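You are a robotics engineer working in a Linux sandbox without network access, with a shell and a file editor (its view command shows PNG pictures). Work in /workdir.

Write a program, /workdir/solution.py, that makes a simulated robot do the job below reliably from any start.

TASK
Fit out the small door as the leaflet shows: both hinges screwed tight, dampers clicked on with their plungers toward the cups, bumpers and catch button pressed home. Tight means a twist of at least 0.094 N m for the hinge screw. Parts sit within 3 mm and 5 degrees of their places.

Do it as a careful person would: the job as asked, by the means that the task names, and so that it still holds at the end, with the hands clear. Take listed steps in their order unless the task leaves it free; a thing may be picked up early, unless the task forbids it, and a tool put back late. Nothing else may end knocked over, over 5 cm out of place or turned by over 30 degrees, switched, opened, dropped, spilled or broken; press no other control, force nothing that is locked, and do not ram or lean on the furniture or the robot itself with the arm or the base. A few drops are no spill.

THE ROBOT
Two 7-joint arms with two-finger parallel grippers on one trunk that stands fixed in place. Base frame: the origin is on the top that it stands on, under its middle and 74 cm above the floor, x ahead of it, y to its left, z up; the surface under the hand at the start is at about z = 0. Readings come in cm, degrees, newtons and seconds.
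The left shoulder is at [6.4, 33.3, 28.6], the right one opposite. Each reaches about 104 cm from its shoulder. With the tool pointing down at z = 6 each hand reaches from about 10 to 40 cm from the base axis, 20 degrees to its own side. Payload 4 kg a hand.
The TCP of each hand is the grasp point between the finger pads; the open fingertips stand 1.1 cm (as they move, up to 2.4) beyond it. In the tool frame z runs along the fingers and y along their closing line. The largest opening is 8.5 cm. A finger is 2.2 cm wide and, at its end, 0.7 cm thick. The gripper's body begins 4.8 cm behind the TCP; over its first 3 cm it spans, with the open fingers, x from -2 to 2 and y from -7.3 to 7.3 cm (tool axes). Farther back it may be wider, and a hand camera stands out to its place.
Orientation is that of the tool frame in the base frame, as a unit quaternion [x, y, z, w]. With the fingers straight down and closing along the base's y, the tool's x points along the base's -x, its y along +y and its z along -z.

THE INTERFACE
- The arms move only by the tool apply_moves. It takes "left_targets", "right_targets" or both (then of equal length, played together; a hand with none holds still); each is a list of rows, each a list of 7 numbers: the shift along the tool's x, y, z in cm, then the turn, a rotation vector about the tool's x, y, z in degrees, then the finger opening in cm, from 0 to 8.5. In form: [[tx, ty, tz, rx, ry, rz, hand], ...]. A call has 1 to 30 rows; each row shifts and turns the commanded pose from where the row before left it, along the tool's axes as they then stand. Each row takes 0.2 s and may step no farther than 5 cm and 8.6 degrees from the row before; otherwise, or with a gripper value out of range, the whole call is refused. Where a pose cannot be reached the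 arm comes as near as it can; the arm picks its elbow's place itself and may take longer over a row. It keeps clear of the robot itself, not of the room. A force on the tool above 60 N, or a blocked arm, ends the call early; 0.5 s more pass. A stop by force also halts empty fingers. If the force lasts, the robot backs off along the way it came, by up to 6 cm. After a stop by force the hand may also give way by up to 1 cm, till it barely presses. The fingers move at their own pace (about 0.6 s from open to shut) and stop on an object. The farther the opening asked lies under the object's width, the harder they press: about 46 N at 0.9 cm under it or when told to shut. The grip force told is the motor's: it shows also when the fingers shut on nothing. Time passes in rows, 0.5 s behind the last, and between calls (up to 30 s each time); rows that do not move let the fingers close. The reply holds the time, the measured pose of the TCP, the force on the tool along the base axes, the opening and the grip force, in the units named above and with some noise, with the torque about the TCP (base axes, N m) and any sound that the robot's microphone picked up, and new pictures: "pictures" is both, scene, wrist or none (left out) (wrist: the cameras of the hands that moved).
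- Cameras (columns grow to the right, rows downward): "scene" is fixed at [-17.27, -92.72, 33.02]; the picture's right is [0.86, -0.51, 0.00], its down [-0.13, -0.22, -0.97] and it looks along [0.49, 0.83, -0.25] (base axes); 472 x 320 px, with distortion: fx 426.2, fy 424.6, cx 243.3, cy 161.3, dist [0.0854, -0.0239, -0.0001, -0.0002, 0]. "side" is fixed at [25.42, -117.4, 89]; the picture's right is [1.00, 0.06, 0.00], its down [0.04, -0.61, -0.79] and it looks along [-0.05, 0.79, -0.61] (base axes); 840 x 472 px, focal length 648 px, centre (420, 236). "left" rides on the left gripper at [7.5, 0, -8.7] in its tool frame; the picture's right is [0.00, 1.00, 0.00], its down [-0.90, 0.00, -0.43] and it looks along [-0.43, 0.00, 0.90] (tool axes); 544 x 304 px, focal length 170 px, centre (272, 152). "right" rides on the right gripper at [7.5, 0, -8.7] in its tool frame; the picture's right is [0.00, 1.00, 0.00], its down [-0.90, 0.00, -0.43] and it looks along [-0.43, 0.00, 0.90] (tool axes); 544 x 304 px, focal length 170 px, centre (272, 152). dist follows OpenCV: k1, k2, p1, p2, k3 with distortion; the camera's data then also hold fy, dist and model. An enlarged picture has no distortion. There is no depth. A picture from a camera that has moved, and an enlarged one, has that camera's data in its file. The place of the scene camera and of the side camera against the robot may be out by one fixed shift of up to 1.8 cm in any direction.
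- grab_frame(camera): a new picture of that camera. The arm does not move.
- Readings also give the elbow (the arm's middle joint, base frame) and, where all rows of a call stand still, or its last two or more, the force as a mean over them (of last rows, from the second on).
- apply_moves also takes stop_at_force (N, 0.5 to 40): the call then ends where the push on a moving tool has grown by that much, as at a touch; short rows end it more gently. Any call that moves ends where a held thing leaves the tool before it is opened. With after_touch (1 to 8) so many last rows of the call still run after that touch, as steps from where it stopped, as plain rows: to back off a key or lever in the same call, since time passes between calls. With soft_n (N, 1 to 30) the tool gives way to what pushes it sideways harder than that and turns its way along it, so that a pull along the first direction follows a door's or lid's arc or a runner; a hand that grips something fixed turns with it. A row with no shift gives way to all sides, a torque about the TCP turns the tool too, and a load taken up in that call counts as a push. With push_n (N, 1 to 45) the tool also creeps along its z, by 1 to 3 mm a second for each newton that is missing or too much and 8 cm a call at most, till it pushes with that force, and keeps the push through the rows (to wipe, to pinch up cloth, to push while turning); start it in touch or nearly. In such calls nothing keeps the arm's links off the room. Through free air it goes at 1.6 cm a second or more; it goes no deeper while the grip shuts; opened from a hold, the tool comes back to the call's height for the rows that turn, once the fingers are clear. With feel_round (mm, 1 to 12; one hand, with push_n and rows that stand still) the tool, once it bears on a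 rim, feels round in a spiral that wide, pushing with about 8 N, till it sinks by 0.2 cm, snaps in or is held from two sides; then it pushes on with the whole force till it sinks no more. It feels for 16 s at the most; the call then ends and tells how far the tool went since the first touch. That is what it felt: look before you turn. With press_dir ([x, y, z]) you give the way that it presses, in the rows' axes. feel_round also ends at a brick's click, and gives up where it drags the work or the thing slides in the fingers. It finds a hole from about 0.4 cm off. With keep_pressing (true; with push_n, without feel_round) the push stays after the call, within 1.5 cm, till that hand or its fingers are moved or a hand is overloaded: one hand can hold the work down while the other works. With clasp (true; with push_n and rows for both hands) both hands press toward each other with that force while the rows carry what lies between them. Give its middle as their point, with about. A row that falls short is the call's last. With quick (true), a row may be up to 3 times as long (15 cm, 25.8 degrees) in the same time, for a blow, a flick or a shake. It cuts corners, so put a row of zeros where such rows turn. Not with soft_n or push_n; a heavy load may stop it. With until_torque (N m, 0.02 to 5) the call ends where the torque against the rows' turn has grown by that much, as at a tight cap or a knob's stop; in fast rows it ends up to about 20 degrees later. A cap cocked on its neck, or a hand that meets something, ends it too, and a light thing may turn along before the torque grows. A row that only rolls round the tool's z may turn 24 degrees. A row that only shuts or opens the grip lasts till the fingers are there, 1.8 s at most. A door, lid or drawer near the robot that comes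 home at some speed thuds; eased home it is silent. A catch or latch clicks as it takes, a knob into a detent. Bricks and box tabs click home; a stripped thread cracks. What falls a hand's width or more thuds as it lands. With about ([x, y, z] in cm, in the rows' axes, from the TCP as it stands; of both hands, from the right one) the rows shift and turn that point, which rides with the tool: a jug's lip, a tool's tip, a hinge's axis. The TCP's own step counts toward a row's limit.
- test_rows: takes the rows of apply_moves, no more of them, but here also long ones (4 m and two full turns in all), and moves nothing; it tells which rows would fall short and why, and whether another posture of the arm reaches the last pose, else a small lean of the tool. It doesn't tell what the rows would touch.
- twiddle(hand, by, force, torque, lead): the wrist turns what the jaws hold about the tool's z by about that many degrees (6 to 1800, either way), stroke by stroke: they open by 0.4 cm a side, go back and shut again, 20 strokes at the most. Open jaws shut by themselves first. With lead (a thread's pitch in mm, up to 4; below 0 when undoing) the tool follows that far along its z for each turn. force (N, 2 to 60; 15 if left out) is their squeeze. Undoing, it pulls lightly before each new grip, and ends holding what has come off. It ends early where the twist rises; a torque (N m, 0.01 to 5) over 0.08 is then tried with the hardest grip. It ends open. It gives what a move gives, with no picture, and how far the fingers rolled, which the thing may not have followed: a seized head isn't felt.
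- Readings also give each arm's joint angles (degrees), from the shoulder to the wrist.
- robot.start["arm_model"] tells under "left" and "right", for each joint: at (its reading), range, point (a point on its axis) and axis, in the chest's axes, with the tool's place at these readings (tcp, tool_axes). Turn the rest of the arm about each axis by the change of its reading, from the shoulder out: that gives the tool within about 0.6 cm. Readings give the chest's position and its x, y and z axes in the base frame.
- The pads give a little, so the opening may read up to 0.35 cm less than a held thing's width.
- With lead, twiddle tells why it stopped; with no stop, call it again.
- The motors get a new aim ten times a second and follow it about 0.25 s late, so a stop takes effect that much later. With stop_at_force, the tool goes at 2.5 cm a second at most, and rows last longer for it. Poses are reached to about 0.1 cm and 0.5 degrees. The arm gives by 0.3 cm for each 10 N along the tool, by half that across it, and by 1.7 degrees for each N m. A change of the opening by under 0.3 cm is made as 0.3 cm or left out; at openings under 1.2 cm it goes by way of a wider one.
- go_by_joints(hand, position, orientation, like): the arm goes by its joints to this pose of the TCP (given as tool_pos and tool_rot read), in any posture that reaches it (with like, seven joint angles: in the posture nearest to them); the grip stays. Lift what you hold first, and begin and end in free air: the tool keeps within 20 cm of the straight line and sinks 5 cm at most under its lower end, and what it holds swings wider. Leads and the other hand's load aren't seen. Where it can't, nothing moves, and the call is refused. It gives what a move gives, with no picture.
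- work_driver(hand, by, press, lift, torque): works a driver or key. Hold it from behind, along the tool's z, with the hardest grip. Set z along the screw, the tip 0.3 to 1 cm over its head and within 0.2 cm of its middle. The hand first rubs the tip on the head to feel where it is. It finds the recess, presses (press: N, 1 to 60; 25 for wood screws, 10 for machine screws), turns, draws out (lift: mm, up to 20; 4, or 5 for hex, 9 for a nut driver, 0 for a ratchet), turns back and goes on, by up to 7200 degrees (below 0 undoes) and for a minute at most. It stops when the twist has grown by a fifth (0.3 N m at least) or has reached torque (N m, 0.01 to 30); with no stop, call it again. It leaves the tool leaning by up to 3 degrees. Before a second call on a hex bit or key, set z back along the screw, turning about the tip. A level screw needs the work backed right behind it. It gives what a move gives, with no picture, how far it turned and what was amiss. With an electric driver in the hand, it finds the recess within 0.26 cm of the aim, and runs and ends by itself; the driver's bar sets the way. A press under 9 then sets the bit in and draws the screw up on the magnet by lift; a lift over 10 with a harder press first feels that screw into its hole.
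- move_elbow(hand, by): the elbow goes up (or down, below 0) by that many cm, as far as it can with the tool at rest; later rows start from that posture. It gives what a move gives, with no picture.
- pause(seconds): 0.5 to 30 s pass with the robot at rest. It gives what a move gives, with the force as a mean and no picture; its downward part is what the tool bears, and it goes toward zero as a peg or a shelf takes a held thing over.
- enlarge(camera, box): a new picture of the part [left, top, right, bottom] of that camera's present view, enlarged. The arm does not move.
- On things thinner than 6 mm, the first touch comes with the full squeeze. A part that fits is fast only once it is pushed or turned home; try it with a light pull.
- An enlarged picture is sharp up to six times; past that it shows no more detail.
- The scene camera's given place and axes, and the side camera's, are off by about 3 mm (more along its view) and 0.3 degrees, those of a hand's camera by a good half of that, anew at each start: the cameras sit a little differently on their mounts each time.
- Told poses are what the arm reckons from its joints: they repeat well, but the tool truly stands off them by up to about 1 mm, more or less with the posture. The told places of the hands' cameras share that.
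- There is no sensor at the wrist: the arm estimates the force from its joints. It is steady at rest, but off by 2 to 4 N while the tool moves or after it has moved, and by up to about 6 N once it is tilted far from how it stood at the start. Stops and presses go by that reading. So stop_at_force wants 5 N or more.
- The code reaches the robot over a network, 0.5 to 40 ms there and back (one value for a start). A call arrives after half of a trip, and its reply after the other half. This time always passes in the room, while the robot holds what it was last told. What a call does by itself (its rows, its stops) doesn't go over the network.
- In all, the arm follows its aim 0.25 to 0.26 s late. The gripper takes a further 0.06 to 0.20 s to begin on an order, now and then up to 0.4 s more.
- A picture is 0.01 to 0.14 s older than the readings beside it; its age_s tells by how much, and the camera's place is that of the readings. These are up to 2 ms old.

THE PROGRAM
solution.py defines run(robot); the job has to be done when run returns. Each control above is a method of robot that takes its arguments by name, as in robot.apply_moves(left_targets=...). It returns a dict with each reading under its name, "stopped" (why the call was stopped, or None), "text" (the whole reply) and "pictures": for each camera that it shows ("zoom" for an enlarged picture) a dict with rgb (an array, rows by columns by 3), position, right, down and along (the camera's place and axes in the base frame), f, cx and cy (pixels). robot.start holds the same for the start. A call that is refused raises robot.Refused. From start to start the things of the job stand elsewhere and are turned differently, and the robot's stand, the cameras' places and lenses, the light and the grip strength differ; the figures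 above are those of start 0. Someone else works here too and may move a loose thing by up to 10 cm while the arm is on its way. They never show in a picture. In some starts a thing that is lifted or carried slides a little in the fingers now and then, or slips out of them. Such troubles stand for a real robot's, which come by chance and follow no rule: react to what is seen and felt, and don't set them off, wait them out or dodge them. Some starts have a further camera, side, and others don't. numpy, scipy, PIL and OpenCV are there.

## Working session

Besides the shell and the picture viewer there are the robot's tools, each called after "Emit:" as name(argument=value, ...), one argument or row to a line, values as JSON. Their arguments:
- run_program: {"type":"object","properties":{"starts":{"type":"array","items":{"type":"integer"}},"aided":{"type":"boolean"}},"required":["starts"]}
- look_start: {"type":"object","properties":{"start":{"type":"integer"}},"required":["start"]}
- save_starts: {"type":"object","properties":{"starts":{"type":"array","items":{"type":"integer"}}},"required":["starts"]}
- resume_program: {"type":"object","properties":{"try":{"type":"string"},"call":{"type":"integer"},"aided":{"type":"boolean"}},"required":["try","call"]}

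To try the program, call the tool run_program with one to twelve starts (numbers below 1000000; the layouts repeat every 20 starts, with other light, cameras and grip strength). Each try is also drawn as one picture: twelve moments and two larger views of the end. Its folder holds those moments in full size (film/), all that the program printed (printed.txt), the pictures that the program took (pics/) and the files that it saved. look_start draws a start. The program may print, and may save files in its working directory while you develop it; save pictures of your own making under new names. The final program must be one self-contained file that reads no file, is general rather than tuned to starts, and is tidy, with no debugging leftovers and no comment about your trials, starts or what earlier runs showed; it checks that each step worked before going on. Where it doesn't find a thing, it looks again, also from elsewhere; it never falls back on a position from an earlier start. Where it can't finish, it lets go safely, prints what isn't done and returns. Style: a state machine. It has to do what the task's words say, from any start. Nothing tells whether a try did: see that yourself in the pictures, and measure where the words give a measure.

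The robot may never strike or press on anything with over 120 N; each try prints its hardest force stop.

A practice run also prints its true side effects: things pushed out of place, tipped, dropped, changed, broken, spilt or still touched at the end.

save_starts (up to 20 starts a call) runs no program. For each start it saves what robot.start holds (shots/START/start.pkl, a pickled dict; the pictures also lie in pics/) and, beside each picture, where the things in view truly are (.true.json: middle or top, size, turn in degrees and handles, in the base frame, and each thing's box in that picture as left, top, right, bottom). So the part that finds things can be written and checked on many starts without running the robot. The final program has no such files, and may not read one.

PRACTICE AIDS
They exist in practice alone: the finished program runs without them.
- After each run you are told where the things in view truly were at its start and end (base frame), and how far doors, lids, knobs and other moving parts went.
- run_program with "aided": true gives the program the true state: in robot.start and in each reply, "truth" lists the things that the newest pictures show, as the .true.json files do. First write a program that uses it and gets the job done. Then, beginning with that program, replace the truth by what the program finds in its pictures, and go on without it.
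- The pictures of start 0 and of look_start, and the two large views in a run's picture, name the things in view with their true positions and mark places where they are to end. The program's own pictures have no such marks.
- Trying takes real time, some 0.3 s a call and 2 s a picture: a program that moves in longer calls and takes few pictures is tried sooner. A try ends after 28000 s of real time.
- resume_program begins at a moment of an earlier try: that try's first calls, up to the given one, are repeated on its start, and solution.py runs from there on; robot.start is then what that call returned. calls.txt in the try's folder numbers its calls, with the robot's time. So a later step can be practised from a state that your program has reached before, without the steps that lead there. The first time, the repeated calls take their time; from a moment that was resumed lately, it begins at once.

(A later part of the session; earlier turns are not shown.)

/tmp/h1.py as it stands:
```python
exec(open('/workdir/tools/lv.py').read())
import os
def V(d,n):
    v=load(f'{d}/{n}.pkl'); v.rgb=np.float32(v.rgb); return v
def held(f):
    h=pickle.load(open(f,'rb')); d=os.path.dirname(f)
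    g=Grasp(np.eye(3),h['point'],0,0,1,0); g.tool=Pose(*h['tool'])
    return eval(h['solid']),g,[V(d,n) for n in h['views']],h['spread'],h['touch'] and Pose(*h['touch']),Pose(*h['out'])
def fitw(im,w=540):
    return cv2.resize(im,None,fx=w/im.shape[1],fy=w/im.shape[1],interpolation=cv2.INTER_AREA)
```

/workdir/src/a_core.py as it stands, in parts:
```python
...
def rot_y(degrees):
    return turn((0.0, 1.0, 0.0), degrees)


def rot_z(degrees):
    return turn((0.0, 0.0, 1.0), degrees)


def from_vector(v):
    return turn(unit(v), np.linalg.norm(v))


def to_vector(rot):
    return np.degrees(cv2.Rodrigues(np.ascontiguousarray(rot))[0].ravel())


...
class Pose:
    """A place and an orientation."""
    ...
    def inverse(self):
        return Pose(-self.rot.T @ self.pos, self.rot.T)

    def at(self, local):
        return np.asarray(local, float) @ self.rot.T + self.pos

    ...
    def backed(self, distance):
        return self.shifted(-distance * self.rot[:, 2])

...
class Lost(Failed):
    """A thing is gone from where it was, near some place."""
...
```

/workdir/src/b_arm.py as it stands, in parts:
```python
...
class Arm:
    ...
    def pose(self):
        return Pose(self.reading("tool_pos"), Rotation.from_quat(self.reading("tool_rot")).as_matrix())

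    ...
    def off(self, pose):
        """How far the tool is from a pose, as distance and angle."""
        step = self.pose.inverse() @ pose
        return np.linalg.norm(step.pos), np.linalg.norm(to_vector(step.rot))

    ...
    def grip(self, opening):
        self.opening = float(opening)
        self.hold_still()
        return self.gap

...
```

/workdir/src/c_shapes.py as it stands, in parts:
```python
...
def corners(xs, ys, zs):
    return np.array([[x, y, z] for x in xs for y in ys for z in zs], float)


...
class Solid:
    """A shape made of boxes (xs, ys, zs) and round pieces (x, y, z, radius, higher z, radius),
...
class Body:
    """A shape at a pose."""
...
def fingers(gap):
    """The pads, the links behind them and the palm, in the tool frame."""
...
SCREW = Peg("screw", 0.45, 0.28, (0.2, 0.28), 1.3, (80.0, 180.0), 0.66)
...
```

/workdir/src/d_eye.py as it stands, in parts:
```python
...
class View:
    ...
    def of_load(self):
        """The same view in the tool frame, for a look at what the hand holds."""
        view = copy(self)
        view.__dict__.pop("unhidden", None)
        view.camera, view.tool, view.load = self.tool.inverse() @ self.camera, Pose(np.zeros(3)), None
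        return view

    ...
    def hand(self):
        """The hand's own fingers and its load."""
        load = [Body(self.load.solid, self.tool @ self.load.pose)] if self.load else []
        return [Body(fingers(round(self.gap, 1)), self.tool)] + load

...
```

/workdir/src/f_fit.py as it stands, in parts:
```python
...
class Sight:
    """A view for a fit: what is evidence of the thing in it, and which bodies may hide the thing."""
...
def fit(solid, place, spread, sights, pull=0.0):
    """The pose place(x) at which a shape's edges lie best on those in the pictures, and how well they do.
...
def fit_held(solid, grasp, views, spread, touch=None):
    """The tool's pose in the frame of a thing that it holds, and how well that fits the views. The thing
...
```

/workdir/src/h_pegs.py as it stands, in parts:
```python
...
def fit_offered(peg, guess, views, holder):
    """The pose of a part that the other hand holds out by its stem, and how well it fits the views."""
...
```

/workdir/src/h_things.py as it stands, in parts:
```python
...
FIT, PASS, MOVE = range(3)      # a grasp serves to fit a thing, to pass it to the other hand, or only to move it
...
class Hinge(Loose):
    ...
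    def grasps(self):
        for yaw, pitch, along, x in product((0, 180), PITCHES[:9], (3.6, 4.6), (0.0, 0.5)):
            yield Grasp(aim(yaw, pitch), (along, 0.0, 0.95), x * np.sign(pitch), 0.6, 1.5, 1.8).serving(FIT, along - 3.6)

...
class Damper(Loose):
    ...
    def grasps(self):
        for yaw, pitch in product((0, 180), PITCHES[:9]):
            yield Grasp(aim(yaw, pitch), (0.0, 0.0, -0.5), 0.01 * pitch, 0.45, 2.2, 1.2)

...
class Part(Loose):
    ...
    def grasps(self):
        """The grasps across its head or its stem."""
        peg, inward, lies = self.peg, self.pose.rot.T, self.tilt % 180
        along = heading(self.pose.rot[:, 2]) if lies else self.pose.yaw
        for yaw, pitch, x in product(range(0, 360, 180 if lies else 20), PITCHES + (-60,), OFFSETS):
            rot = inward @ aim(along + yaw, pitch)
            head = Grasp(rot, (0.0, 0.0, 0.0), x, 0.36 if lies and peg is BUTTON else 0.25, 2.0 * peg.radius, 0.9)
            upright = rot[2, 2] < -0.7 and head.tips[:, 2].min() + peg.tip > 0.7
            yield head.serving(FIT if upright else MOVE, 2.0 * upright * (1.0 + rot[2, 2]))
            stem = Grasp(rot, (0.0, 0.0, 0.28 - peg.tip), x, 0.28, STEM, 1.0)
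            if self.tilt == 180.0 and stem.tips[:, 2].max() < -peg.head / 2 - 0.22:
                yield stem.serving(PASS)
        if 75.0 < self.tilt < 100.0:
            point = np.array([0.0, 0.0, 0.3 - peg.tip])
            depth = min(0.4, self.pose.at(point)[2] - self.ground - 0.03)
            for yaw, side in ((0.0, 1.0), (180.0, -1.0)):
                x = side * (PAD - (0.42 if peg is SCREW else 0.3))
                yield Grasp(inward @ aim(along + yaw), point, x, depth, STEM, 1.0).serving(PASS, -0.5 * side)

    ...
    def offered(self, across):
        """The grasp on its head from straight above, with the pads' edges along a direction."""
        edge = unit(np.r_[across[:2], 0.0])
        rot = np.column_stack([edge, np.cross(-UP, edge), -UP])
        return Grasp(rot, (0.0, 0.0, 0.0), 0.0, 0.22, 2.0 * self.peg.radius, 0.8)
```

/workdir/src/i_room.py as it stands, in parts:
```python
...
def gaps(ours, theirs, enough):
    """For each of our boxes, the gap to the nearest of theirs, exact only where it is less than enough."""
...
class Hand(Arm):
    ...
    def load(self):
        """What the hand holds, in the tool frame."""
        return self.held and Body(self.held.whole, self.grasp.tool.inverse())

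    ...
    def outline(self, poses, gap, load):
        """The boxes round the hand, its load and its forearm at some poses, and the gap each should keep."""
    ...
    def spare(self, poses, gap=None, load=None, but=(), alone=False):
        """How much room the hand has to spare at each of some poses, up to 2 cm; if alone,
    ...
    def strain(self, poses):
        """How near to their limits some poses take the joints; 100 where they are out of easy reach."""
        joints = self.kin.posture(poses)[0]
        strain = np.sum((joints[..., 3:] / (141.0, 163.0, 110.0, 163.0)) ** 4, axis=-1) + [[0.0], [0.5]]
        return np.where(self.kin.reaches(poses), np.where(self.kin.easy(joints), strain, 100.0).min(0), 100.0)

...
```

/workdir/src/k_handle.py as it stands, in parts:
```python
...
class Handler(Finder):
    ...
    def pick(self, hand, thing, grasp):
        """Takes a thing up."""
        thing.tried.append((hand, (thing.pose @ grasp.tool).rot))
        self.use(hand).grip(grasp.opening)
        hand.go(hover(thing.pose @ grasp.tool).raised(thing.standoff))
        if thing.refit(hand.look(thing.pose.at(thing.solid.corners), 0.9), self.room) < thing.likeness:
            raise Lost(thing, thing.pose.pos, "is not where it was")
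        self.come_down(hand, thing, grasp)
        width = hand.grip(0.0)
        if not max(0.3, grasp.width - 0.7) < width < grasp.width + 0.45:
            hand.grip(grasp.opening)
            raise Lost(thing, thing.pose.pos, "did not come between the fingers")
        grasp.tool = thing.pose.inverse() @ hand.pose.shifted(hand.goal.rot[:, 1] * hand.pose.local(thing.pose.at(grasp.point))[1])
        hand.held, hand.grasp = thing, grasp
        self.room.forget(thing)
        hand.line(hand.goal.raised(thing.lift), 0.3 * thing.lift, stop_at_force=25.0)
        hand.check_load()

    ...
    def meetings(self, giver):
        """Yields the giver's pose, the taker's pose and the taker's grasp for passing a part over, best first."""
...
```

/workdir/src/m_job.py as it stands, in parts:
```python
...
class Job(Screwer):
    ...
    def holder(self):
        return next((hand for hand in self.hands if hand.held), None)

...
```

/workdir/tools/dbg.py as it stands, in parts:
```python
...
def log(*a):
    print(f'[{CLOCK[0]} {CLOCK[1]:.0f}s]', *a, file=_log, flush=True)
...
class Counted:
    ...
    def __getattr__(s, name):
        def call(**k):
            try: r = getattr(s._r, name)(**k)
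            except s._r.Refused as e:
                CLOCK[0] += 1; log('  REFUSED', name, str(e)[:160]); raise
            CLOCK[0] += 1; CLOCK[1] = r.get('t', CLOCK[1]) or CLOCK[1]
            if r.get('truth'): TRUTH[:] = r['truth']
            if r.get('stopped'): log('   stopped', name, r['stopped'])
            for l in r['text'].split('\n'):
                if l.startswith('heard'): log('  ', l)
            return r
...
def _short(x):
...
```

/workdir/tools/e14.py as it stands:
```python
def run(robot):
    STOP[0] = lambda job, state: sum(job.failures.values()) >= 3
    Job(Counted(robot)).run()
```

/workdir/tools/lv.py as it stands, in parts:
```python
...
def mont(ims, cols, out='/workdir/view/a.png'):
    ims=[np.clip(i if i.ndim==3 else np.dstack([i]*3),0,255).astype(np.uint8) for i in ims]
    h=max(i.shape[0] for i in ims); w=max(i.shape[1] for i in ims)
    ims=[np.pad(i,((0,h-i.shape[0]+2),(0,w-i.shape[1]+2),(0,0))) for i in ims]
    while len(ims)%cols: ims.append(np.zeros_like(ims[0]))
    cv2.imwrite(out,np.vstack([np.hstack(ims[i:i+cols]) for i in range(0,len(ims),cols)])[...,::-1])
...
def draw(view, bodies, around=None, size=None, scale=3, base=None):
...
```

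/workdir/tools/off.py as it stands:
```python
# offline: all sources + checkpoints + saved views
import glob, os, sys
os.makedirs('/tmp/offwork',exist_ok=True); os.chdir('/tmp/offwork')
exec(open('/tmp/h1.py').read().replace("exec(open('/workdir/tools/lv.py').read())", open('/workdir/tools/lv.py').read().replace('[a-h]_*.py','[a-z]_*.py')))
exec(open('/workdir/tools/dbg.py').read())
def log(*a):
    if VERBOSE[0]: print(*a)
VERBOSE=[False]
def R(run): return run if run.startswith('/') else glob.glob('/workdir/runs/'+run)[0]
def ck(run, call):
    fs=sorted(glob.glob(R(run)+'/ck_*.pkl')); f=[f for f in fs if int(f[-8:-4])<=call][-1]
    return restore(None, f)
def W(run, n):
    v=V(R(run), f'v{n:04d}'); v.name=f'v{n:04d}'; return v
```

View /workdir/view/a.png

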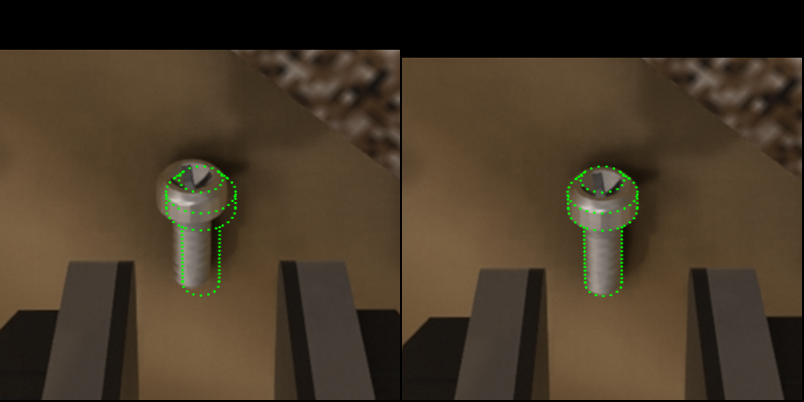

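```bash
cd /workdir && sed -i 's/for yaw, side in ((0.0, 1.0), (180.0, -1.0)):/for yaw, side in ((0.0, -1.0), (180.0, 1.0)):/' src/h_things.py && cat > /tmp/a6.py <<'E'
exec(open('/workdir/tools/off.py').read())
import time
run='026_start3'; job=ck(run,292); part=job.holder.held
for h in job.hands: h.held=h.grasp=None
for g in job.hands:
  for gr in [x for x in part.grasps() if x.use==PASS]:
    g.held,g.grasp=part,gr; g.reply[g.name+'_finger_gap']=0.5
    t0=time.time(); m=list(islice(job.meetings(g),12)); print(g.name,gr.tool.inverse().pos,len(m),time.time()-t0)
    giver=g; taker, offers = giver.other, [giver.held.offered(side * giver.grasp.tool.rot[:, 1]) for side in (-1, 1)]
    rots = [rot_z(yaw) @ rot_y(tilt) @ rot_z(roll) for yaw in range(0, 360, 30) for tilt in (35.0, 50.0, 65.0, 90.0) for roll in range(0, 360, 30)]
    rots = [rot for rot in rots if (rot @ giver.grasp.tool.rot)[2, 2] < 0.1 and rot[1, 2] * taker.side > -0.1]
    options=[]
    for x, y, z in product((26.0, 33.0), (-8.0, 4.0), (11.0, 20.0)):
        parts = [Pose((x, y, z), rot) for rot in rots]
        gives = [part @ giver.grasp.tool for part in parts]
        for offer in offers:
            takes = [part @ offer.tool for part in parts]
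            costs = giver.strain(gives) + taker.strain(takes) + taker.strain([take.backed(4.0) for take in takes])
            options += [(cost + 0.1 * z, give, take, offer) for cost, give, take in zip(costs, gives, takes) if cost < 50.0]
    print(len(rots),len(options))
    for c,give,take,offer in sorted(options,key=lambda o:o[0])[:5]:
        boxes = giver.outline([give], giver.gap, giver.load)[0]
        print('  ',round(c,1),give.pos,give.rot[:,2],take.rot[:,2],giver.spare([give, give.backed(4.0)], alone=True),taker.spare([take, take.backed(4.0)], offer.opening, alone=True),gaps(taker.outline([take.backed(3.0)], offer.opening, None)[0], boxes, 3.0))
    g.held=g.grasp=None
E
python3 /tmp/a6.py
```

```text
left [-1.8  -0.    1.93] 12 0.35179615020751953
196 1174
   2.4 [30.54  3.21 10.45] [ 0.69  0.59 -0.42] [-0.5   0.29 -0.82] [-2.78 -4.44] [2. 2.] [2.45 2.27 3.   2.68 3.   3.   3.   3.   3.   3.   3.   3.   3.   3.   3.   3.   3.   3.  ]
   2.5 [33.39  6.33  9.82] [-0.58 -0.8  -0.14] [-0.5   0.29 -0.82] [-0.96 -0.78] [2. 2.] [2.45 2.45 2.68 3.   3.   3.   3.   3.   3.   3.   3.   3.   3.   3.   3.   3.   3.   3.  ]
   2.5 [33.79  6.46 10.45] [-0.59 -0.69 -0.42] [-0.29  0.5  -0.82] [2. 2.] [2. 2.] [2.45 2.45 2.7  3.   3.   3.   3.   3.   3.   3.   3.   3.   3.   3.   3.   3.   3.   3.  ]
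   2.5 [23.54  3.21 10.45] [ 0.69  0.59 -0.42] [-0.5   0.29 -0.82] [-7.68 -9.55] [2. 2.] [2.45 2.27 3.   2.68 3.   3.   3.   3.   3.   3.   3.   3.   3.   3.   3.   3.   3.   3.  ]
   2.6 [30.37 -7.76 10.92] [ 0.76  0.13 -0.63] [-0.5   0.29 -0.82] [-4.26 -6.65] [2. 2.] [2.27 2.45 2.68 3.   3.   3.   3.   3.   3.   3.   3.   3.   3.   3.   3.   3.   3.   3.  ]
left [1.8  0.   1.93] 12 0.36363959312438965
196 1206
   2.7 [32.9  -5.62 12.13] [-0.32 -0.42 -0.85] [-0.45  0.78 -0.42] [2. 2.] [-6.95 -6.95] [2.27 2.47 2.68 3.   3.   3.   3.   3.   1.98 3.   3.   3.   3.   3.   3.   3.   3.   3.  ]
   2.8 [30.43 -7.79 11.54] [ 0.61  0.22 -0.76] [-0.66  0.38 -0.64] [-1.31 -2.77] [ 0.47 -0.77] [2.45 2.27 3.   2.68 3.   3.   3.   3.   1.98 3.   3.   3.   3.   3.   3.   3.   3.   3.  ]
   2.8 [30.47  3.25 10.92] [ 0.59  0.65 -0.49] [-0.66  0.38 -0.64] [-1.1  -2.51] [2. 2.] [2.45 2.27 3.   2.68 3.   3.   3.   3.   1.98 3.   3.   3.   3.   3.   3.   3.   3.   3.  ]
   2.8 [30.54  3.21 10.45] [ 0.69  0.59 -0.42] [-0.5   0.29 -0.82] [-2.78 -4.44] [2. 2.] [2.45 2.27 3.   2.68 3.   3.   3.   3.   1.98 3.   3.   3.   3.   3.   3.   3.   3.   3.  ]
   2.8 [32.9   6.38 12.13] [-0.32 -0.42 -0.85] [-0.45  0.78 -0.42] [2. 2.] [-1.24 -0.34] [2.27 2.47 2.68 3.   3.   3.   3.   3.   1.98 3.   3.   3.   3.   3.   3.   3.   3.   3.  ]
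right [-1.8  -0.    1.93] 12 0.4474213123321533
196 1228
   2.4 [35.39 -9.1  10.92] [-0.6   0.49 -0.63] [ 0.57 -0.   -0.82] [0.73 0.73] [ 0.74 -0.77] [2.43 2.45 2.7  3.   3.   3.   3.   3.   3.   3.   3.   3.   3.   3.   3.   3.   3.   3.  ]
   2.4 [ 33.79 -10.46  10.45] [-0.59  0.69 -0.42] [-0.29 -0.5  -0.82] [-6.89 -4.69] [2. 2.] [2.45 2.27 3.   2.68 3.   3.   3.   3.   3.   3.   3.   3.   3.   3.   3.   3.   3.   3.  ]
   2.4 [30.54 -7.21 10.45] [ 0.69 -0.59 -0.42] [-0.5  -0.29 -0.82] [-2.67 -4.45] [2. 2.] [2.27 2.45 2.68 3.   3.   3.   3.   3.   3.   3.   3.   3.   3.   3.   3.   3.   3.   3.  ]
   2.5 [ 33.39 -10.33   9.82] [-0.58  0.8  -0.14] [-0.5  -0.29 -0.82] [-6.3 -6.3] [2. 2.] [2.45 2.27 3.   2.68 3.   3.   3.   3.   3.   3.   3.   3.   3.   3.   3.   3.   3.   3.  ]
   2.5 [28.64 -8.   11.09] [-0.71  0.   -0.71] [ 0.57 -0.   -0.82] [2. 2.] [-3.99 -5.86] [2.27 2.48 2.68 3.   3.   3.   3.   3.   3.   3.   3.   3.   3.   3.   3.   3.   3.   3.  ]
right [1.8  0.   1.93] 12 0.2622525691986084
196 1258
   2.7 [ 33.75 -10.53  10.92] [-0.65  0.59 -0.49] [-0.38 -0.66 -0.64] [-2.46 -2.46] [2. 2.] [2.45 2.27 3.   2.68 3.   3.   3.   3.   2.08 3.   3.   3.   3.   3.   3.   3.   3.   3.  ]
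   2.8 [32.9   1.62 12.13] [-0.32  0.42 -0.85] [-0.45 -0.78 -0.42] [2. 2.] [2. 2.] [2.45 2.27 3.   2.68 3.   3.   3.   3.   2.12 3.   3.   3.   3.   3.   3.   3.   3.   3.  ]
   2.8 [ 32.9  -10.38  12.13] [-0.32  0.42 -0.85] [-0.45 -0.78 -0.42] [2. 2.] [2. 2.] [2.45 2.27 3.   2.68 3.   3.   3.   3.   2.12 3.   3.   3.   3.   3.   3.   3.   3.   3.  ]
   2.8 [30.54  4.79 10.45] [ 0.69 -0.59 -0.42] [-0.5  -0.29 -0.82] [-3.01 -6.27] [2. 2.] [2.27 2.45 2.68 3.   3.   3.   3.   3.   2.   3.   3.   3.   3.   3.   3.   3.   3.   3.  ]
   2.8 [30.47 -7.25 10.92] [ 0.59 -0.65 -0.49] [-0.66 -0.38 -0.64] [-0.81 -2.35] [2. 2.] [2.27 2.45 2.68 3.   3.   3.   3.   3.   2.08 3.   3.   3.   3.   3.   3.   3.   3.   3.  ]
```

```bash
cd /workdir && python3 - <<'E'
p='src/k_handle.py'; s=open(p).read()
s=s.replace('''        if not max(0.3, grasp.width - 0.7) < width < grasp.width + 0.45:
            hand.grip(grasp.opening)
            raise Lost(thing, thing.pose.pos, "did not come between the fingers")
''','''        if not max(0.3, grasp.width - 0.7) < width < grasp.width + 0.6:
            hand.grip(grasp.opening)
            raise Lost(thing, thing.pose.pos, "did not come between the fingers")
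        if isinstance(thing, Part) and abs(width - grasp.width) > 0.2:
            grasp.use, grasp.width = MOVE, width
''')
open(p,'w').write(s)
p='tools/dbg.py'; s=open(p).read()
s=s.replace("CLOCK[0] += 1; log('  REFUSED'","log('  REFUSED'")
open(p,'w').write(s)
E
tools/mk tools/e14.py
```

```text
(no output)
```

Emit:
run_program(
  starts=[17,13,3],
)

```text
start 17: the program ran to its end; ended at 452 s after 363 calls; force stops 0; side effects: dr screw3 is still touched; picture: runs/027_start17/film.png
truly, at the start (base frame, cm): small door middle [31.3, -9.5, 1.0], turned -93.0 degrees; soft-close hinge middle [36.6, 25.3, 2.4], turned -101.0 degrees; soft-close hinge middle [35.0, 17.0, 2.4], turned -101.0 degrees; clip-on damper middle [26.7, 27.1, 3.7], turned -101.0 degrees; clip-on damper middle [25.2, 18.9, 3.7], turned -101.0 degrees; hinge screw middle [16.7, -34.5, 0.3], turned -96.0 degrees; hinge screw middle [23.3, -37.3, 2.3], turned -91.0 degrees; hinge screw middle [23.2, -41.3, 2.3], turned -91.0 degrees; hinge screw middle [23.7, -51.5, 0.3], turned -149.0 degrees; push-in bumper middle [27.2, -29.9, 0.6], turned 97.0 degrees; push-in bumper middle [28.5, -39.3, 2.3], turned -91.0 degrees; catch button middle [28.5, -44.3, 2.3], turned -91.0 degrees; electric cross screwdriver middle [42.7, -35.7, 15.9], turned -86.0 degrees; cross screwdriver middle [43.4, -44.2, 10.1], turned -86.0 degrees; way bar (green end pushed in: it drives in; red: o middle [42.2, -35.7, 10.8], slid to 0.5 (shut -0.5, open 0.5); electric cross screwdriver shaft middle [42.8, -35.6, 5.5], turned to 0.0 degrees (shut 0.0, open 360.0)
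truly, at the end (base frame, cm): small door middle [31.1, -9.5, 1.0], turned -93.0 degrees; soft-close hinge middle [19.0, -17.3, 2.1], turned -93.0 degrees; soft-close hinge middle [20.0, -0.3, 2.1], turned -93.0 degrees; clip-on damper middle [26.7, 27.1, 3.7], turned -101.0 degrees; clip-on damper middle [25.2, 18.9, 3.7], turned -101.0 degrees; hinge screw middle [16.7, -34.5, 0.3], turned -96.0 degrees; hinge screw middle [23.3, -37.3, 2.3], turned -91.0 degrees; hinge screw middle [25.6, 1.9, 3.7], turned -134.0 degrees; hinge screw middle [23.7, -51.5, 0.3], turned -149.0 degrees; push-in bumper middle [27.2, -29.9, 0.6], turned 97.0 degrees; push-in bumper middle [28.5, -39.3, 2.3], turned -91.0 degrees; catch button middle [28.5, -44.3, 2.3], turned -91.0 degrees; hinge board middle [32.2, 21.8, 1.7], turned -101.0 degrees; door leaflet middle [60.6, -6.8, 13.3], turned -93.0 degrees; electric cross screwdriver shaft middle [42.8, -35.6, 5.5], turned to 0.0 degrees (shut 0.0, open 360.0); screw board middle [25.7, -39.3, 1.1], turned -91.0 degrees
truly, parts that move: way bar (green end pushed in: it drives in; red: o slides from -5 (shut) to 5 (open) mm: 5 at the start, 5 to 5 on the way, 5 at the end; electric cross screwdriver shaft turns from 0 (shut) to 360 (open) degrees: 0 at the start, 0 to 0 on the way, 0 at the end
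fit: the screw does not sit in the hand as it should
fit: the screw does not sit in the hand as it should
fit: the screw does not sit in the hand as it should
Not done: screw 1, screw 2, screw 3, screw 4, damper 1, damper 2, bumper 1, bumper 2, catch button 1

start 13: the program ran to its end; ended at 411 s after 361 calls; force stops 0; side effects: dr screw1 is still touched; picture: runs/027_start13/film.png
truly, at the start (base frame, cm): small door middle [32.6, 5.6, 1.0], turned -93.0 degrees; soft-close hinge middle [31.2, 36.0, 2.4], turned -89.0 degrees; soft-close hinge middle [31.3, 27.6, 2.4], turned -89.0 degrees; clip-on damper middle [21.1, 35.9, 3.7], turned -89.0 degrees; clip-on damper middle [21.3, 27.5, 3.7], turned -89.0 degrees; hinge screw middle [18.5, -20.5, 2.3], turned -90.0 degrees; hinge screw middle [18.6, -36.1, 0.3], turned -110.0 degrees; hinge screw middle [13.1, -27.9, 0.3], turned -48.0 degrees; push-in bumper middle [23.8, -17.5, 2.3], turned -90.0 degrees; push-in bumper middle [23.8, -22.5, 2.3], turned -90.0 degrees; catch button middle [15.8, -13.1, 0.6], turned -45.0 degrees; electric cross screwdriver middle [37.0, -22.0, 15.9], turned -99.0 degrees; way bar (green end pushed in: it drives in; red: o middle [36.6, -21.9, 10.8], slid to 0.5 (shut -0.5, open 0.5); cross screwdriver middle [35.8, -30.4, 10.1], turned -99.0 degrees; electric cross screwdriver shaft middle [37.1, -21.9, 5.5], turned to 0.0 degrees (shut 0.0, open 360.0); door leaflet middle [56.6, 7.6, 13.3], turned -90.0 degrees
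truly, at the end (base frame, cm): small door middle [32.6, 5.6, 1.0], turned -93.0 degrees; soft-close hinge middle [21.4, 14.7, 2.1], turned -93.0 degrees; soft-close hinge middle [20.5, -2.3, 2.1], turned -93.0 degrees; clip-on damper middle [21.1, 35.9, 3.7], turned -89.0 degrees; clip-on damper middle [21.3, 27.5, 3.7], turned -89.0 degrees; hinge screw middle [27.0, 16.8, 3.7], turned -93.0 degrees; hinge screw middle [18.5, -20.5, 2.3], turned -90.0 degrees; hinge screw middle [18.6, -36.1, 0.3], turned -110.0 degrees; hinge screw middle [13.1, -27.9, 0.3], turned -48.0 degrees; push-in bumper middle [23.8, -17.5, 2.3], turned -90.0 degrees; push-in bumper middle [23.8, -22.5, 2.3], turned -90.0 degrees; catch button middle [15.8, -13.1, 0.6], turned -45.0 degrees; hinge board middle [27.6, 31.8, 1.7], turned -89.0 degrees; door leaflet middle [56.6, 7.6, 13.3], turned -90.0 degrees; cross screwdriver middle [35.8, -30.4, 10.1], turned -99.0 degrees; electric cross screwdriver middle [37.0, -22.0, 15.9], turned -99.0 degrees
truly, parts that move: way bar (green end pushed in: it drives in; red: o slides from -5 (shut) to 5 (open) mm: 5 at the start, 5 to 5 on the way, 5 at the end; electric cross screwdriver shaft turns from 0 (shut) to 360 (open) degrees: 0 at the start, 0 to 0 on the way, 0 at the end
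fit: the screw does not sit in the hand as it should
fit: the screw does not sit in the hand as it should
fit: the screw does not sit in the hand as it should
Not done: screw 1, screw 2, screw 3, screw 4, damper 1, damper 2, bumper 1, bumper 2, catch button 1

start 3: the program ran to its end; ended at 558 s after 410 calls; force stops 0; side effects: dr screw1 is still touched; picture: runs/027_start3/film.png
truly, at the start (base frame, cm): small door middle [27.3, -0.6, 1.0], turned -92.0 degrees; soft-close hinge middle [36.4, 31.8, 2.4], turned -106.0 degrees; soft-close hinge middle [34.2, 23.7, 2.4], turned -106.0 degrees; clip-on damper middle [26.8, 34.5, 3.7], turned -106.0 degrees; clip-on damper middle [24.5, 26.4, 3.7], turned -106.0 degrees; hinge screw middle [15.6, -22.5, 0.3], turned -125.0 degrees; hinge screw middle [17.7, -26.0, 0.3], turned -85.0 degrees; hinge screw middle [17.3, -34.0, 0.3], turned 83.0 degrees; hinge screw middle [20.5, -37.1, 0.3], turned 65.0 degrees; push-in bumper middle [32.9, -23.5, 0.6], turned -103.0 degrees; push-in bumper middle [28.8, -27.5, 2.3], turned -90.0 degrees; catch button middle [28.8, -32.5, 2.3], turned -90.0 degrees; electric cross screwdriver middle [42.9, -26.6, 15.9], turned -80.0 degrees; way bar (green end pushed in: it drives in; red: o middle [42.4, -26.6, 10.8], slid to 0.5 (shut -0.5, open 0.5); cross screwdriver middle [44.4, -35.0, 10.1], turned -80.0 degrees; electric cross screwdriver shaft middle [42.9, -26.5, 5.5], turned to 0.0 degrees (shut 0.0, open 360.0)
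truly, at the end (base frame, cm): small door middle [27.3, -0.5, 1.0], turned -92.0 degrees; soft-close hinge middle [15.3, -8.6, 2.1], turned -92.0 degrees; soft-close hinge middle [15.9, 8.4, 2.1], turned -92.0 degrees; clip-on damper middle [26.8, 34.5, 3.7], turned -106.0 degrees; clip-on damper middle [24.5, 26.4, 3.7], turned -106.0 degrees; hinge screw middle [32.8, 3.5, 10.7], turned -87.0 degrees; hinge screw middle [31.4, -1.0, 2.2], turned -56.0 degrees; hinge screw middle [17.3, -34.0, 0.3], turned 83.0 degrees; hinge screw middle [20.5, -37.1, 0.3], turned 65.0 degrees; push-in bumper middle [32.9, -23.5, 0.6], turned -103.0 degrees; push-in bumper middle [28.8, -27.5, 2.3], turned -90.0 degrees; catch button middle [28.8, -32.5, 2.3], turned -90.0 degrees; hinge board middle [31.8, 28.7, 1.7], turned -106.0 degrees; door leaflet middle [62.1, -1.5, 13.3], turned -91.0 degrees; way bar (green end pushed in: it drives in; red: o middle [42.4, -26.6, 10.8], slid to 0.5 (shut -0.5, open 0.5); electric cross screwdriver middle [42.9, -26.6, 15.9], turned -80.0 degrees
truly, parts that move: way bar (green end pushed in: it drives in; red: o slides from -5 (shut) to 5 (open) mm: 5 at the start, 5 to 5 on the way, 5 at the end; electric cross screwdriver shaft turns from 0 (shut) to 360 (open) degrees: 0 at the start, 0 to 0 on the way, 0 at the end
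pick: the screw slipped out of the fingers
pass over: the screw is not where the right hand should hold it
pass over: the screw is not where the right hand should hold it
Not done: screw 1, screw 2, screw 3, screw 4, damper 1, damper 2, bumper 1, bumper 2, catch button 1
```

```bash
cd /workdir && for s in 17 3; do tail -n +1 runs/027_start$s/log.txt | sed -n '/STATE PICK screw/,$p' | cut -c1-190 | grep -v "way \|REFUSED"; done; grep "held" runs/027_start13/log.txt | tail -3
cat > /tmp/hv.py <<'E'
exec(open('/workdir/tools/off.py').read())
ims=[]
for a in sys.argv[1:]:
    run,n=a.split(':'); solid,g,vs,spread,touch,out=held(f'{R(run)}/held{int(n):04d}.pkl')
    tool,score=fit_held(solid,g,vs,spread,touch); print(a,score,tool.inverse().pos-g.tool.inverse().pos,to_vector(tool.rot.T@g.tool.rot))
    for v in vs:
        v=v.of_load(); c=tool.inverse().at(solid.corners.mean(0)); r=np.ptp(solid.corners,axis=0).max()*0.8
        ims+=[draw(v,[],c,r,260),draw(v,[Body(solid,tool.inverse())],c,r,260)]
mont(ims,4 if len(ims)<12 else 6)
E
ls runs/027_start17/held* runs/027_start13/held*
```

```text
[279 368s] STATE PICK screw 1 cpu 23
[279 368s]  > pick (right screw0@[ 23.26 -41.37   2.86]y-0.1t0.0 Fw0.9c0.1) lean [20.  3. -0.] yaw -80 spare [1.75]
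[287 394s]  = refit (screw0@[ 23.26 -41.37   2.86]y-0.1t0.0 v0287 .) -> 0.98
[296 401s]    feel right [ 23.36 -42.07   4.88] -> -0.03 | (-3,6,5;-2) (-1,5,0;-1) (-2,5,14;2) (-2,5,27;5) (-2,6,-2;-0)
[298 403s]    grip right 0.87 [-1.5 -1.6 -0.5]
[299 404s]    lifted gap 0.87
[299 404s] STATE FIT screw 1 cpu 26
[308 419s]  = fit_seated_hinge (v0308 [23.44 -0.48  2.15]y177.2t0.0 (. . . . . . . . . .)) -> ([23.48 -0.49  2.15]y177.9t0.0 0.33)
[318 426s]    feel right [25.1   1.21  5.4 ] -> 0.01 | (4,5,3;1) (2,4,1;1) (2,4,6;2) (2,5,21;6) (2,5,-2;1)
[321 428s]  = held (v0308 v0320) shift [ 0.06 -0.03  0.02] turn [-3.03 -2.5  -0.04] score 0.19
[321 428s] TROUBLE the screw does not sit in the hand as it should
[321 428s] STATE FIT screw 1 cpu 27
[327 430s]  = fit_seated_hinge (v0327 [23.48 -0.49  2.15]y177.9t0.0 (. . . . . . . . . .)) -> ([23.51 -0.46  2.15]y176.8t0.0 0.33)
[337 438s]    feel right [25.16  1.25  5.4 ] -> -0.01 | (-3,5,5;1) (4,-3,-5;1) (6,-3,5;2) (6,-2,19;7) (5,-3,-1;2)
[340 440s]  = held (v0327 v0339) shift [ 0.07 -0.04 -0.  ] turn [-0.42 -5.93 -0.02] score 0.22
[340 440s] TROUBLE the screw does not sit in the hand as it should
[340 440s] STATE FIT screw 1 cpu 27
[346 443s]  = fit_seated_hinge (v0346 [23.51 -0.46  2.15]y176.8t0.0 (. . . . . . . . . .)) -> ([23.48 -0.48  2.15]y177.0t0.0 0.35)
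[356 450s]    feel right [25.13  1.23  5.4 ] -> 0.01 | (5,-1,6;1) (1,-0,0;0) (1,-3,6;1) (1,-2,21;6) (-0,-3,-2;1)
[359 452s]  = held (v0346 v0358) shift [ 0.06 -0.04  0.02] turn [-0.84 -2.91 -0.04] score 0.20
[359 452s] TROUBLE the screw does not sit in the hand as it should
[271 387s] STATE PICK screw 1 cpu 20
[271 387s]  > pick (left screw80@[ 16.29 -22.56   0.5 ]y178.6t80.0 Mw0.9c0.0) lean [ 0. 10. -0.] yaw -1 spare [0.69]
[280 407s]  = refit (screw80@[ 16.29 -22.56   0.5 ]y178.6t80.0 v0280 .) -> 0.76
[289 415s]    feel left [ 16.67 -22.41   2.61] -> -0.04 | (-14,-3,17;-0) (-10,-4,23;-0) (-9,-5,15;0) (-8,-7,26;2) (-8,-5,15;-0)
[291 417s]    grip left 0.79 [ 1.2 -0.6  1.2]
[292 419s]    lifted gap 0.79
[292 419s] STATE SET_DOWN screw 1 cpu 22
[302 428s]    feel left [31.49 -0.61  4.77] -> 0.02 | (-5,-1,3;-1) (0,3,2;-1) (4,3,12;1) (5,2,26;4) (5,2,-2;-0)
[312 436s]  = identify ((v0308 v0312) [31.27 -0.61  1.9 ] .) -> screw80@[31.17 -0.4   2.4 ]y-179.1t80.0
[312 436s] STATE PICK screw 1 cpu 23
[312 436s]  > pick (right screw80@[31.17 -0.4   2.4 ]y-179.1t80.0 Pw0.5c-0.1) lean [-0. -0.  0.] yaw -179 spare [2.]
[320 453s]  = refit (screw80@[31.17 -0.4   2.4 ]y-179.1t80.0 v0320 .) -> 0.84
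[329 460s]    feel right [29.4  -0.59  4.32] -> -0.04 | (4,-3,3;0) (3,2,0;1) (5,4,12;3) (5,5,26;6) (5,4,-2;2)
[331 462s]    grip right 0.4 [1.3 0.8 2. ]
[332 464s]    stopped apply_moves stopped in row 4 (right hand): the held thing left the tool; the commanded pose is now the measured one
[332 464s] TROUBLE the screw slipped out of the fingers
[332 464s] STATE PICK screw 1 cpu 25
[332 464s]  > pick (left screw80@[ 18.2 -25.7   0.5]y-140.8t80.0 Mw0.9c0.0) lean [ 0. -0.  0.] yaw -141 spare [0.27]
[340 480s]  = refit (screw80@[ 18.2 -25.7   0.5]y-140.8t80.0 v0340 .) -> 1.11
[346 486s]    feel left [ 18.24 -25.52   2.65] -> None | (-3,5,2;-0) (-3,-0,0;-0) (-1,-0,2;0) (-4,1,3;1)
[348 488s]    grip left 0.88 [ 2.3 -0.1  1. ]
[349 489s]    lifted gap 0.88
[349 489s] STATE SET_DOWN screw 1 cpu 26
[355 496s]    feel left [31.24 -0.63  4.59] -> 0.55 | (-2,0,13;2) (5,-12,23;6) (-3,1,1;-0)
[365 503s]  = identify ((v0361 v0365) [31.27 -0.61  1.9 ] .) -> screw80@[30.66 -0.18  2.4 ]y-172.0t80.0
[365 503s] STATE PICK screw 1 cpu 28
[365 503s]  > pick (right screw80@[30.66 -0.18  2.4 ]y-172.0t80.0 Pw0.5c-0.1) lean [ 0. -0.  0.] yaw -172 spare [2.]
[372 515s]  = refit (screw80@[30.66 -0.18  2.4 ]y-172.0t80.0 v0372 .) -> 0.81
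[381 523s]    feel right [28.88 -0.52  4.32] -> -0.05 | (-8,-1,15;3) (-1,-1,-2;4) (-1,-1,11;4) (-1,0,25;9) (-1,-1,-2;2)
[383 524s]    grip right 0.4 [ 1.3 -0.9  0.8]
[384 526s]    lifted gap 0.4
[384 526s] STATE PASS_OVER screw 1 cpu 29
[397 544s]  = fit_offered (. [33.06  4.04 10.97]y-66.5t64.7 (v0394 v0397) .) -> ([33.11  4.17 10.97]y-67.9t64.1 0.25)
[397 544s] TROUBLE the screw is not where the right hand should hold it
[397 544s] STATE PASS_OVER screw 1 cpu 30
[408 558s]  = fit_offered (. [33.06  4.05 11.01]y-66.5t64.7 (v0405 v0408) .) -> ([33.13  4.18 10.98]y-67.5t64.5 0.25)
[408 558s] TROUBLE the screw is not where the right hand should hold it
[317 386s]  = held (v0303 v0316) shift [ 0.09  0.01 -0.03] turn [ 0.28 -6.08  0.05] score 0.16
[338 399s]  = held (v0324 v0337) shift [ 0.09  0.01 -0.02] turn [ 0.29 -6.25  0.02] score 0.17
[358 411s]  = held (v0345 v0357) shift [ 0.27 -0.04 -0.01] turn [ 5.01  1.63 -0.01] score 0.10
runs/027_start13/held0099.pkl
runs/027_start13/held0157.pkl
runs/027_start13/held0317.pkl
runs/027_start13/held0338.pkl
runs/027_start13/held0358.pkl
runs/027_start17/held0112.pkl
runs/027_start17/held0180.pkl
runs/027_start17/held0321.pkl
runs/027_start17/held0340.pkl
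runs/027_start17/held0359.pkl
```

```bash
cd /workdir && python3 /tmp/hv.py 027_start17:321 027_start17:340 027_start13:317
```

```text
Traceback (most recent call last):
  File "/tmp/hv.py", line 5, in <module>
    tool,score=fit_held(solid,g,vs,spread,touch); print(a,score,tool.inverse().pos-g.tool.inverse().pos,to_vector(tool.rot.T@g.tool.rot))
               ~~~~~~~~^^^^^^^^^^^^^^^^^^^^^^^^^
  File "<string>", line 118, in fit_held
AttributeError: 'View' object has no attribute 'name'
```

View /workdir/view/a.png

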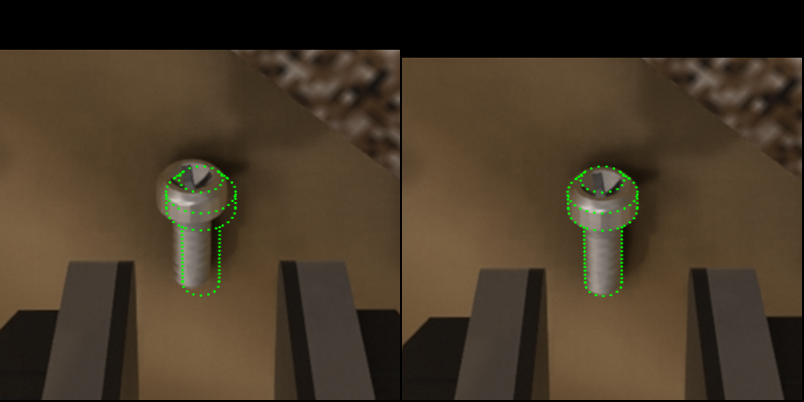

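```bash
cd /workdir && echo 'fit_held=_fh' >> tools/off.py && python3 /tmp/hv.py 027_start17:321 027_start17:340 027_start13:317
```

```text
027_start17:321 0.1947544813156128 [ 0.06 -0.03  0.02] [-3.03 -2.5  -0.04]
027_start17:340 0.2237057089805603 [ 0.07 -0.04 -0.  ] [-0.42 -5.93 -0.02]
027_start13:317 0.1592041254043579 [ 0.09  0.01 -0.03] [ 0.27 -6.07  0.05]
```

View /workdir/view/a.png

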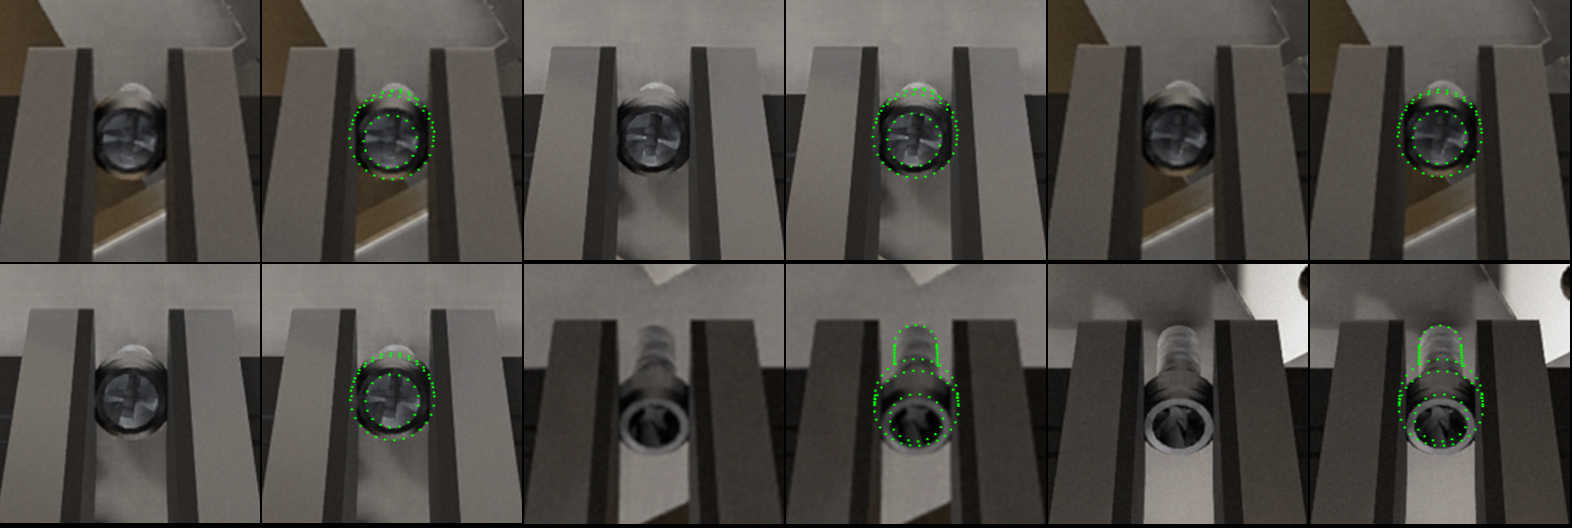

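```bash
cd /workdir && cat > /tmp/a7.py <<'E'
exec(open('/workdir/tools/off.py').read())
run='027_start3'; job=ck(run,384); g=job.holder
ims=[]
vs=[W(run,394),W(run,397)]
# giver pose from the log guess
guess=Pose([33.06,4.04,10.97])
m=next(job.meetings(g)); give=m[0]; print(give.pos)
guess=give@g.load.pose
seen,score=fit_offered(SCREW,guess,vs,Body(fingers(0.4),give)); print(_short(seen),score)
for v in vs: ims+=[draw(v,[],seen.pos,1.3,380),draw(v,[Body(SCREW.solid,seen)],seen.pos,1.3,380)]
for run,n,c in (('026_start17',264,(23.32,-37.39,2.86)),('026_start17',362,(30.58,-2.33,2.4)),('026_start13',359,(31.26,-1.5,2.4)),('026_start3',280,(18.23,-25.54,0.5))):
    ims.append(draw(W(run,n),[],np.array(c),0.9,380))
mont(ims,4)
E
python3 /tmp/a7.py
```

```text
[32.87  1.63 12.07]
[33.11  4.17 10.97]y-68.0t64.0 0.2516152858734131
```

View /workdir/view/a.png

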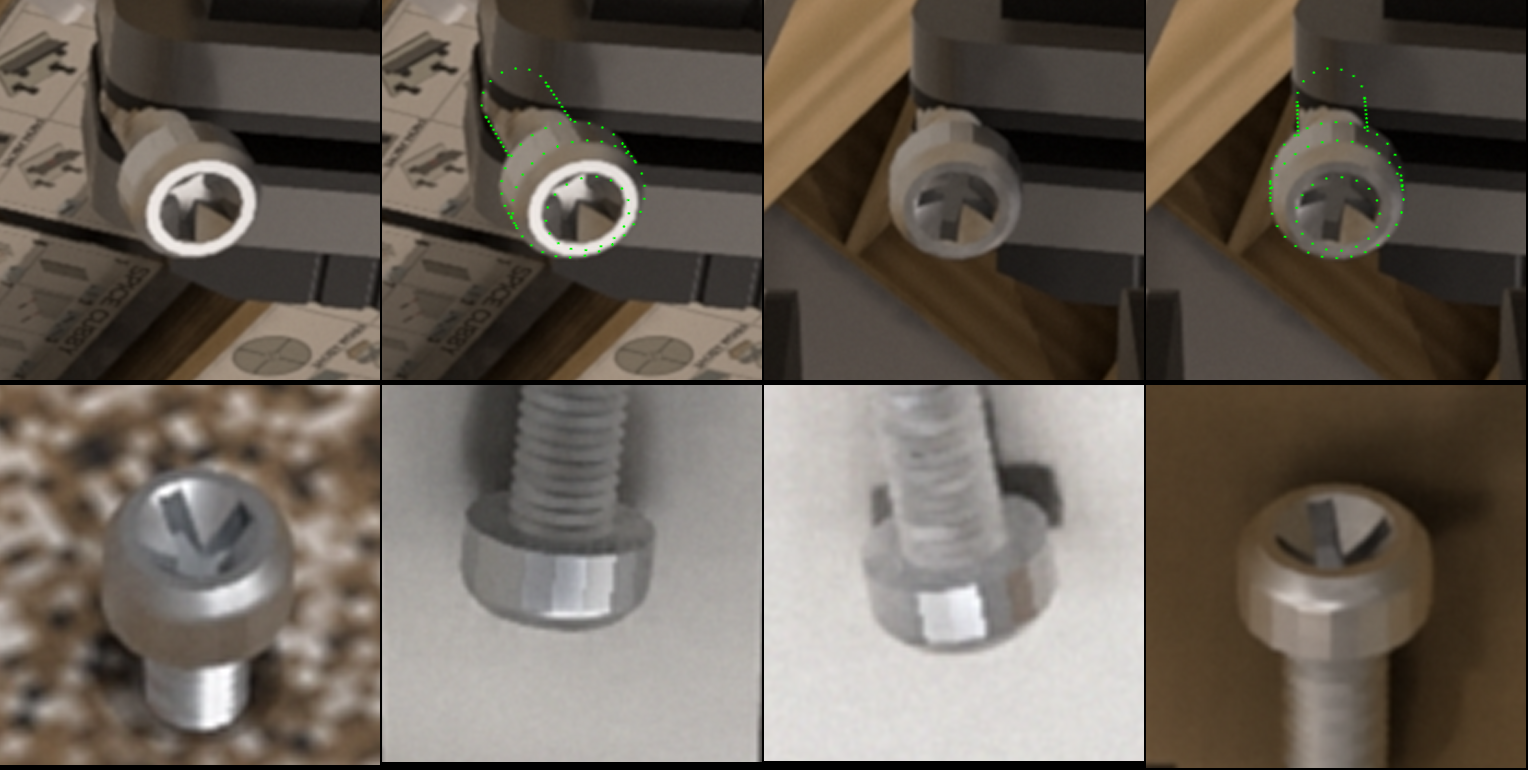

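```bash
cd /workdir && cat > /tmp/a8.py <<'E'
exec(open('/workdir/tools/off.py').read())
run='027_start3'; job=ck(run,384); g=job.holder
vs=[W(run,394),W(run,397)]; give=next(job.meetings(g))[0]; guess=give@g.load.pose
seen,_=fit_offered(SCREW,guess,vs,Body(fingers(0.4),give))
cases=[(seen,[Sight(v,None,[Body(fingers(0.4),give)]) for v in vs],1)]
for run,ns,c in (('026_start17',(260,264),(23.32,-37.39,2.86)),('026_start17',(234,243),(23.24,-41.39,2.86)),('026_start13',(241,250),(18.52,-20.45,2.86)),('026_start13',(265,274),(18.57,-16.37,2.86))):
    for n in ns: cases.append((Pose(c),[Sight(W(run,n))],0))
lay=lambda c,y: Pose(c,rot_z(y)@rot_y(-80))
print(_short(lay((18.23,-25.54,.5),-140.7)))
for run,n,c,y in (('026_start3',280,(18.23,-25.54,.5),-140.7),('026_start17',317,(23.71,-50.92,.5),-94.5),('026_start13',326,(12.61,-27.96,.5),9),('027_start3',280,(16.29,-22.56,.5),178.6)):
    cases.append((lay(c,y),[Sight(W(run,n))],2))
def score(h,c,r,q):
    rounds=[(0,0,-0.14,0.45,h-0.14,0.45),(0,0,h-0.14,0.45,h+c-0.14,r)]
    out=[]
    for pose,s,k in cases:
        sol=Solid(rounds=[(0,0,-1.44 if k else -0.66,0.25,-0.14,0.25)]+rounds,circles=[(0,0,h+c-0.14,q)],step=0.1)
        p,sc=fit(sol,lambda x: pose@Pose(x[:3],from_vector((x[3],x[4],0))),(0.15,0.15,0.15,3,3) if k else (0.2,0.2,0.05,1,1),s)
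        out.append(sc)
    return np.mean(out)
x=[0.3,0.14,0.37,0.28]; best=score(*x); print(best)
for it in range(2):
  for i,st in enumerate((0.025,0.025,0.015,0.01)):
    r=[(round(score(*[v+(d*st if j==i else 0) for j,v in enumerate(x)]),3),d) for d in (-2,-1,0,1,2)]; x[i]+=max(r)[1]*st; print(i,r,x)
E
python3 /tmp/a8.py
```

```text
[ 18.23 -25.54   0.5 ]y-140.7t80.0
0.5942638347919489
0 [(np.float64(0.566), -2), (np.float64(0.587), -1), (np.float64(0.594), 0), (np.float64(0.579), 1), (np.float64(0.557), 2)] [0.3, 0.14, 0.37, 0.28]
1 [(np.float64(0.582), -2), (np.float64(0.602), -1), (np.float64(0.594), 0), (np.float64(0.572), 1), (np.float64(0.562), 2)] [0.3, 0.11500000000000002, 0.37, 0.28]
2 [(np.float64(0.524), -2), (np.float64(0.572), -1), (np.float64(0.602), 0), (np.float64(0.564), 1), (np.float64(0.509), 2)] [0.3, 0.11500000000000002, 0.37, 0.28]
3 [(np.float64(0.575), -2), (np.float64(0.59), -1), (np.float64(0.602), 0), (np.float64(0.591), 1), (np.float64(0.568), 2)] [0.3, 0.11500000000000002, 0.37, 0.28]
0 [(np.float64(0.559), -2), (np.float64(0.586), -1), (np.float64(0.602), 0), (np.float64(0.59), 1), (np.float64(0.574), 2)] [0.3, 0.11500000000000002, 0.37, 0.28]
1 [(np.float64(0.554), -2), (np.float64(0.582), -1), (np.float64(0.602), 0), (np.float64(0.594), 1), (np.float64(0.572), 2)] [0.3, 0.11500000000000002, 0.37, 0.28]
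2 [(np.float64(0.524), -2), (np.float64(0.572), -1), (np.float64(0.602), 0), (np.float64(0.564), 1), (np.float64(0.509), 2)] [0.3, 0.11500000000000002, 0.37, 0.28]
3 [(np.float64(0.575), -2), (np.float64(0.59), -1), (np.float64(0.602), 0), (np.float64(0.591), 1), (np.float64(0.568), 2)] [0.3, 0.11500000000000002, 0.37, 0.28]
```

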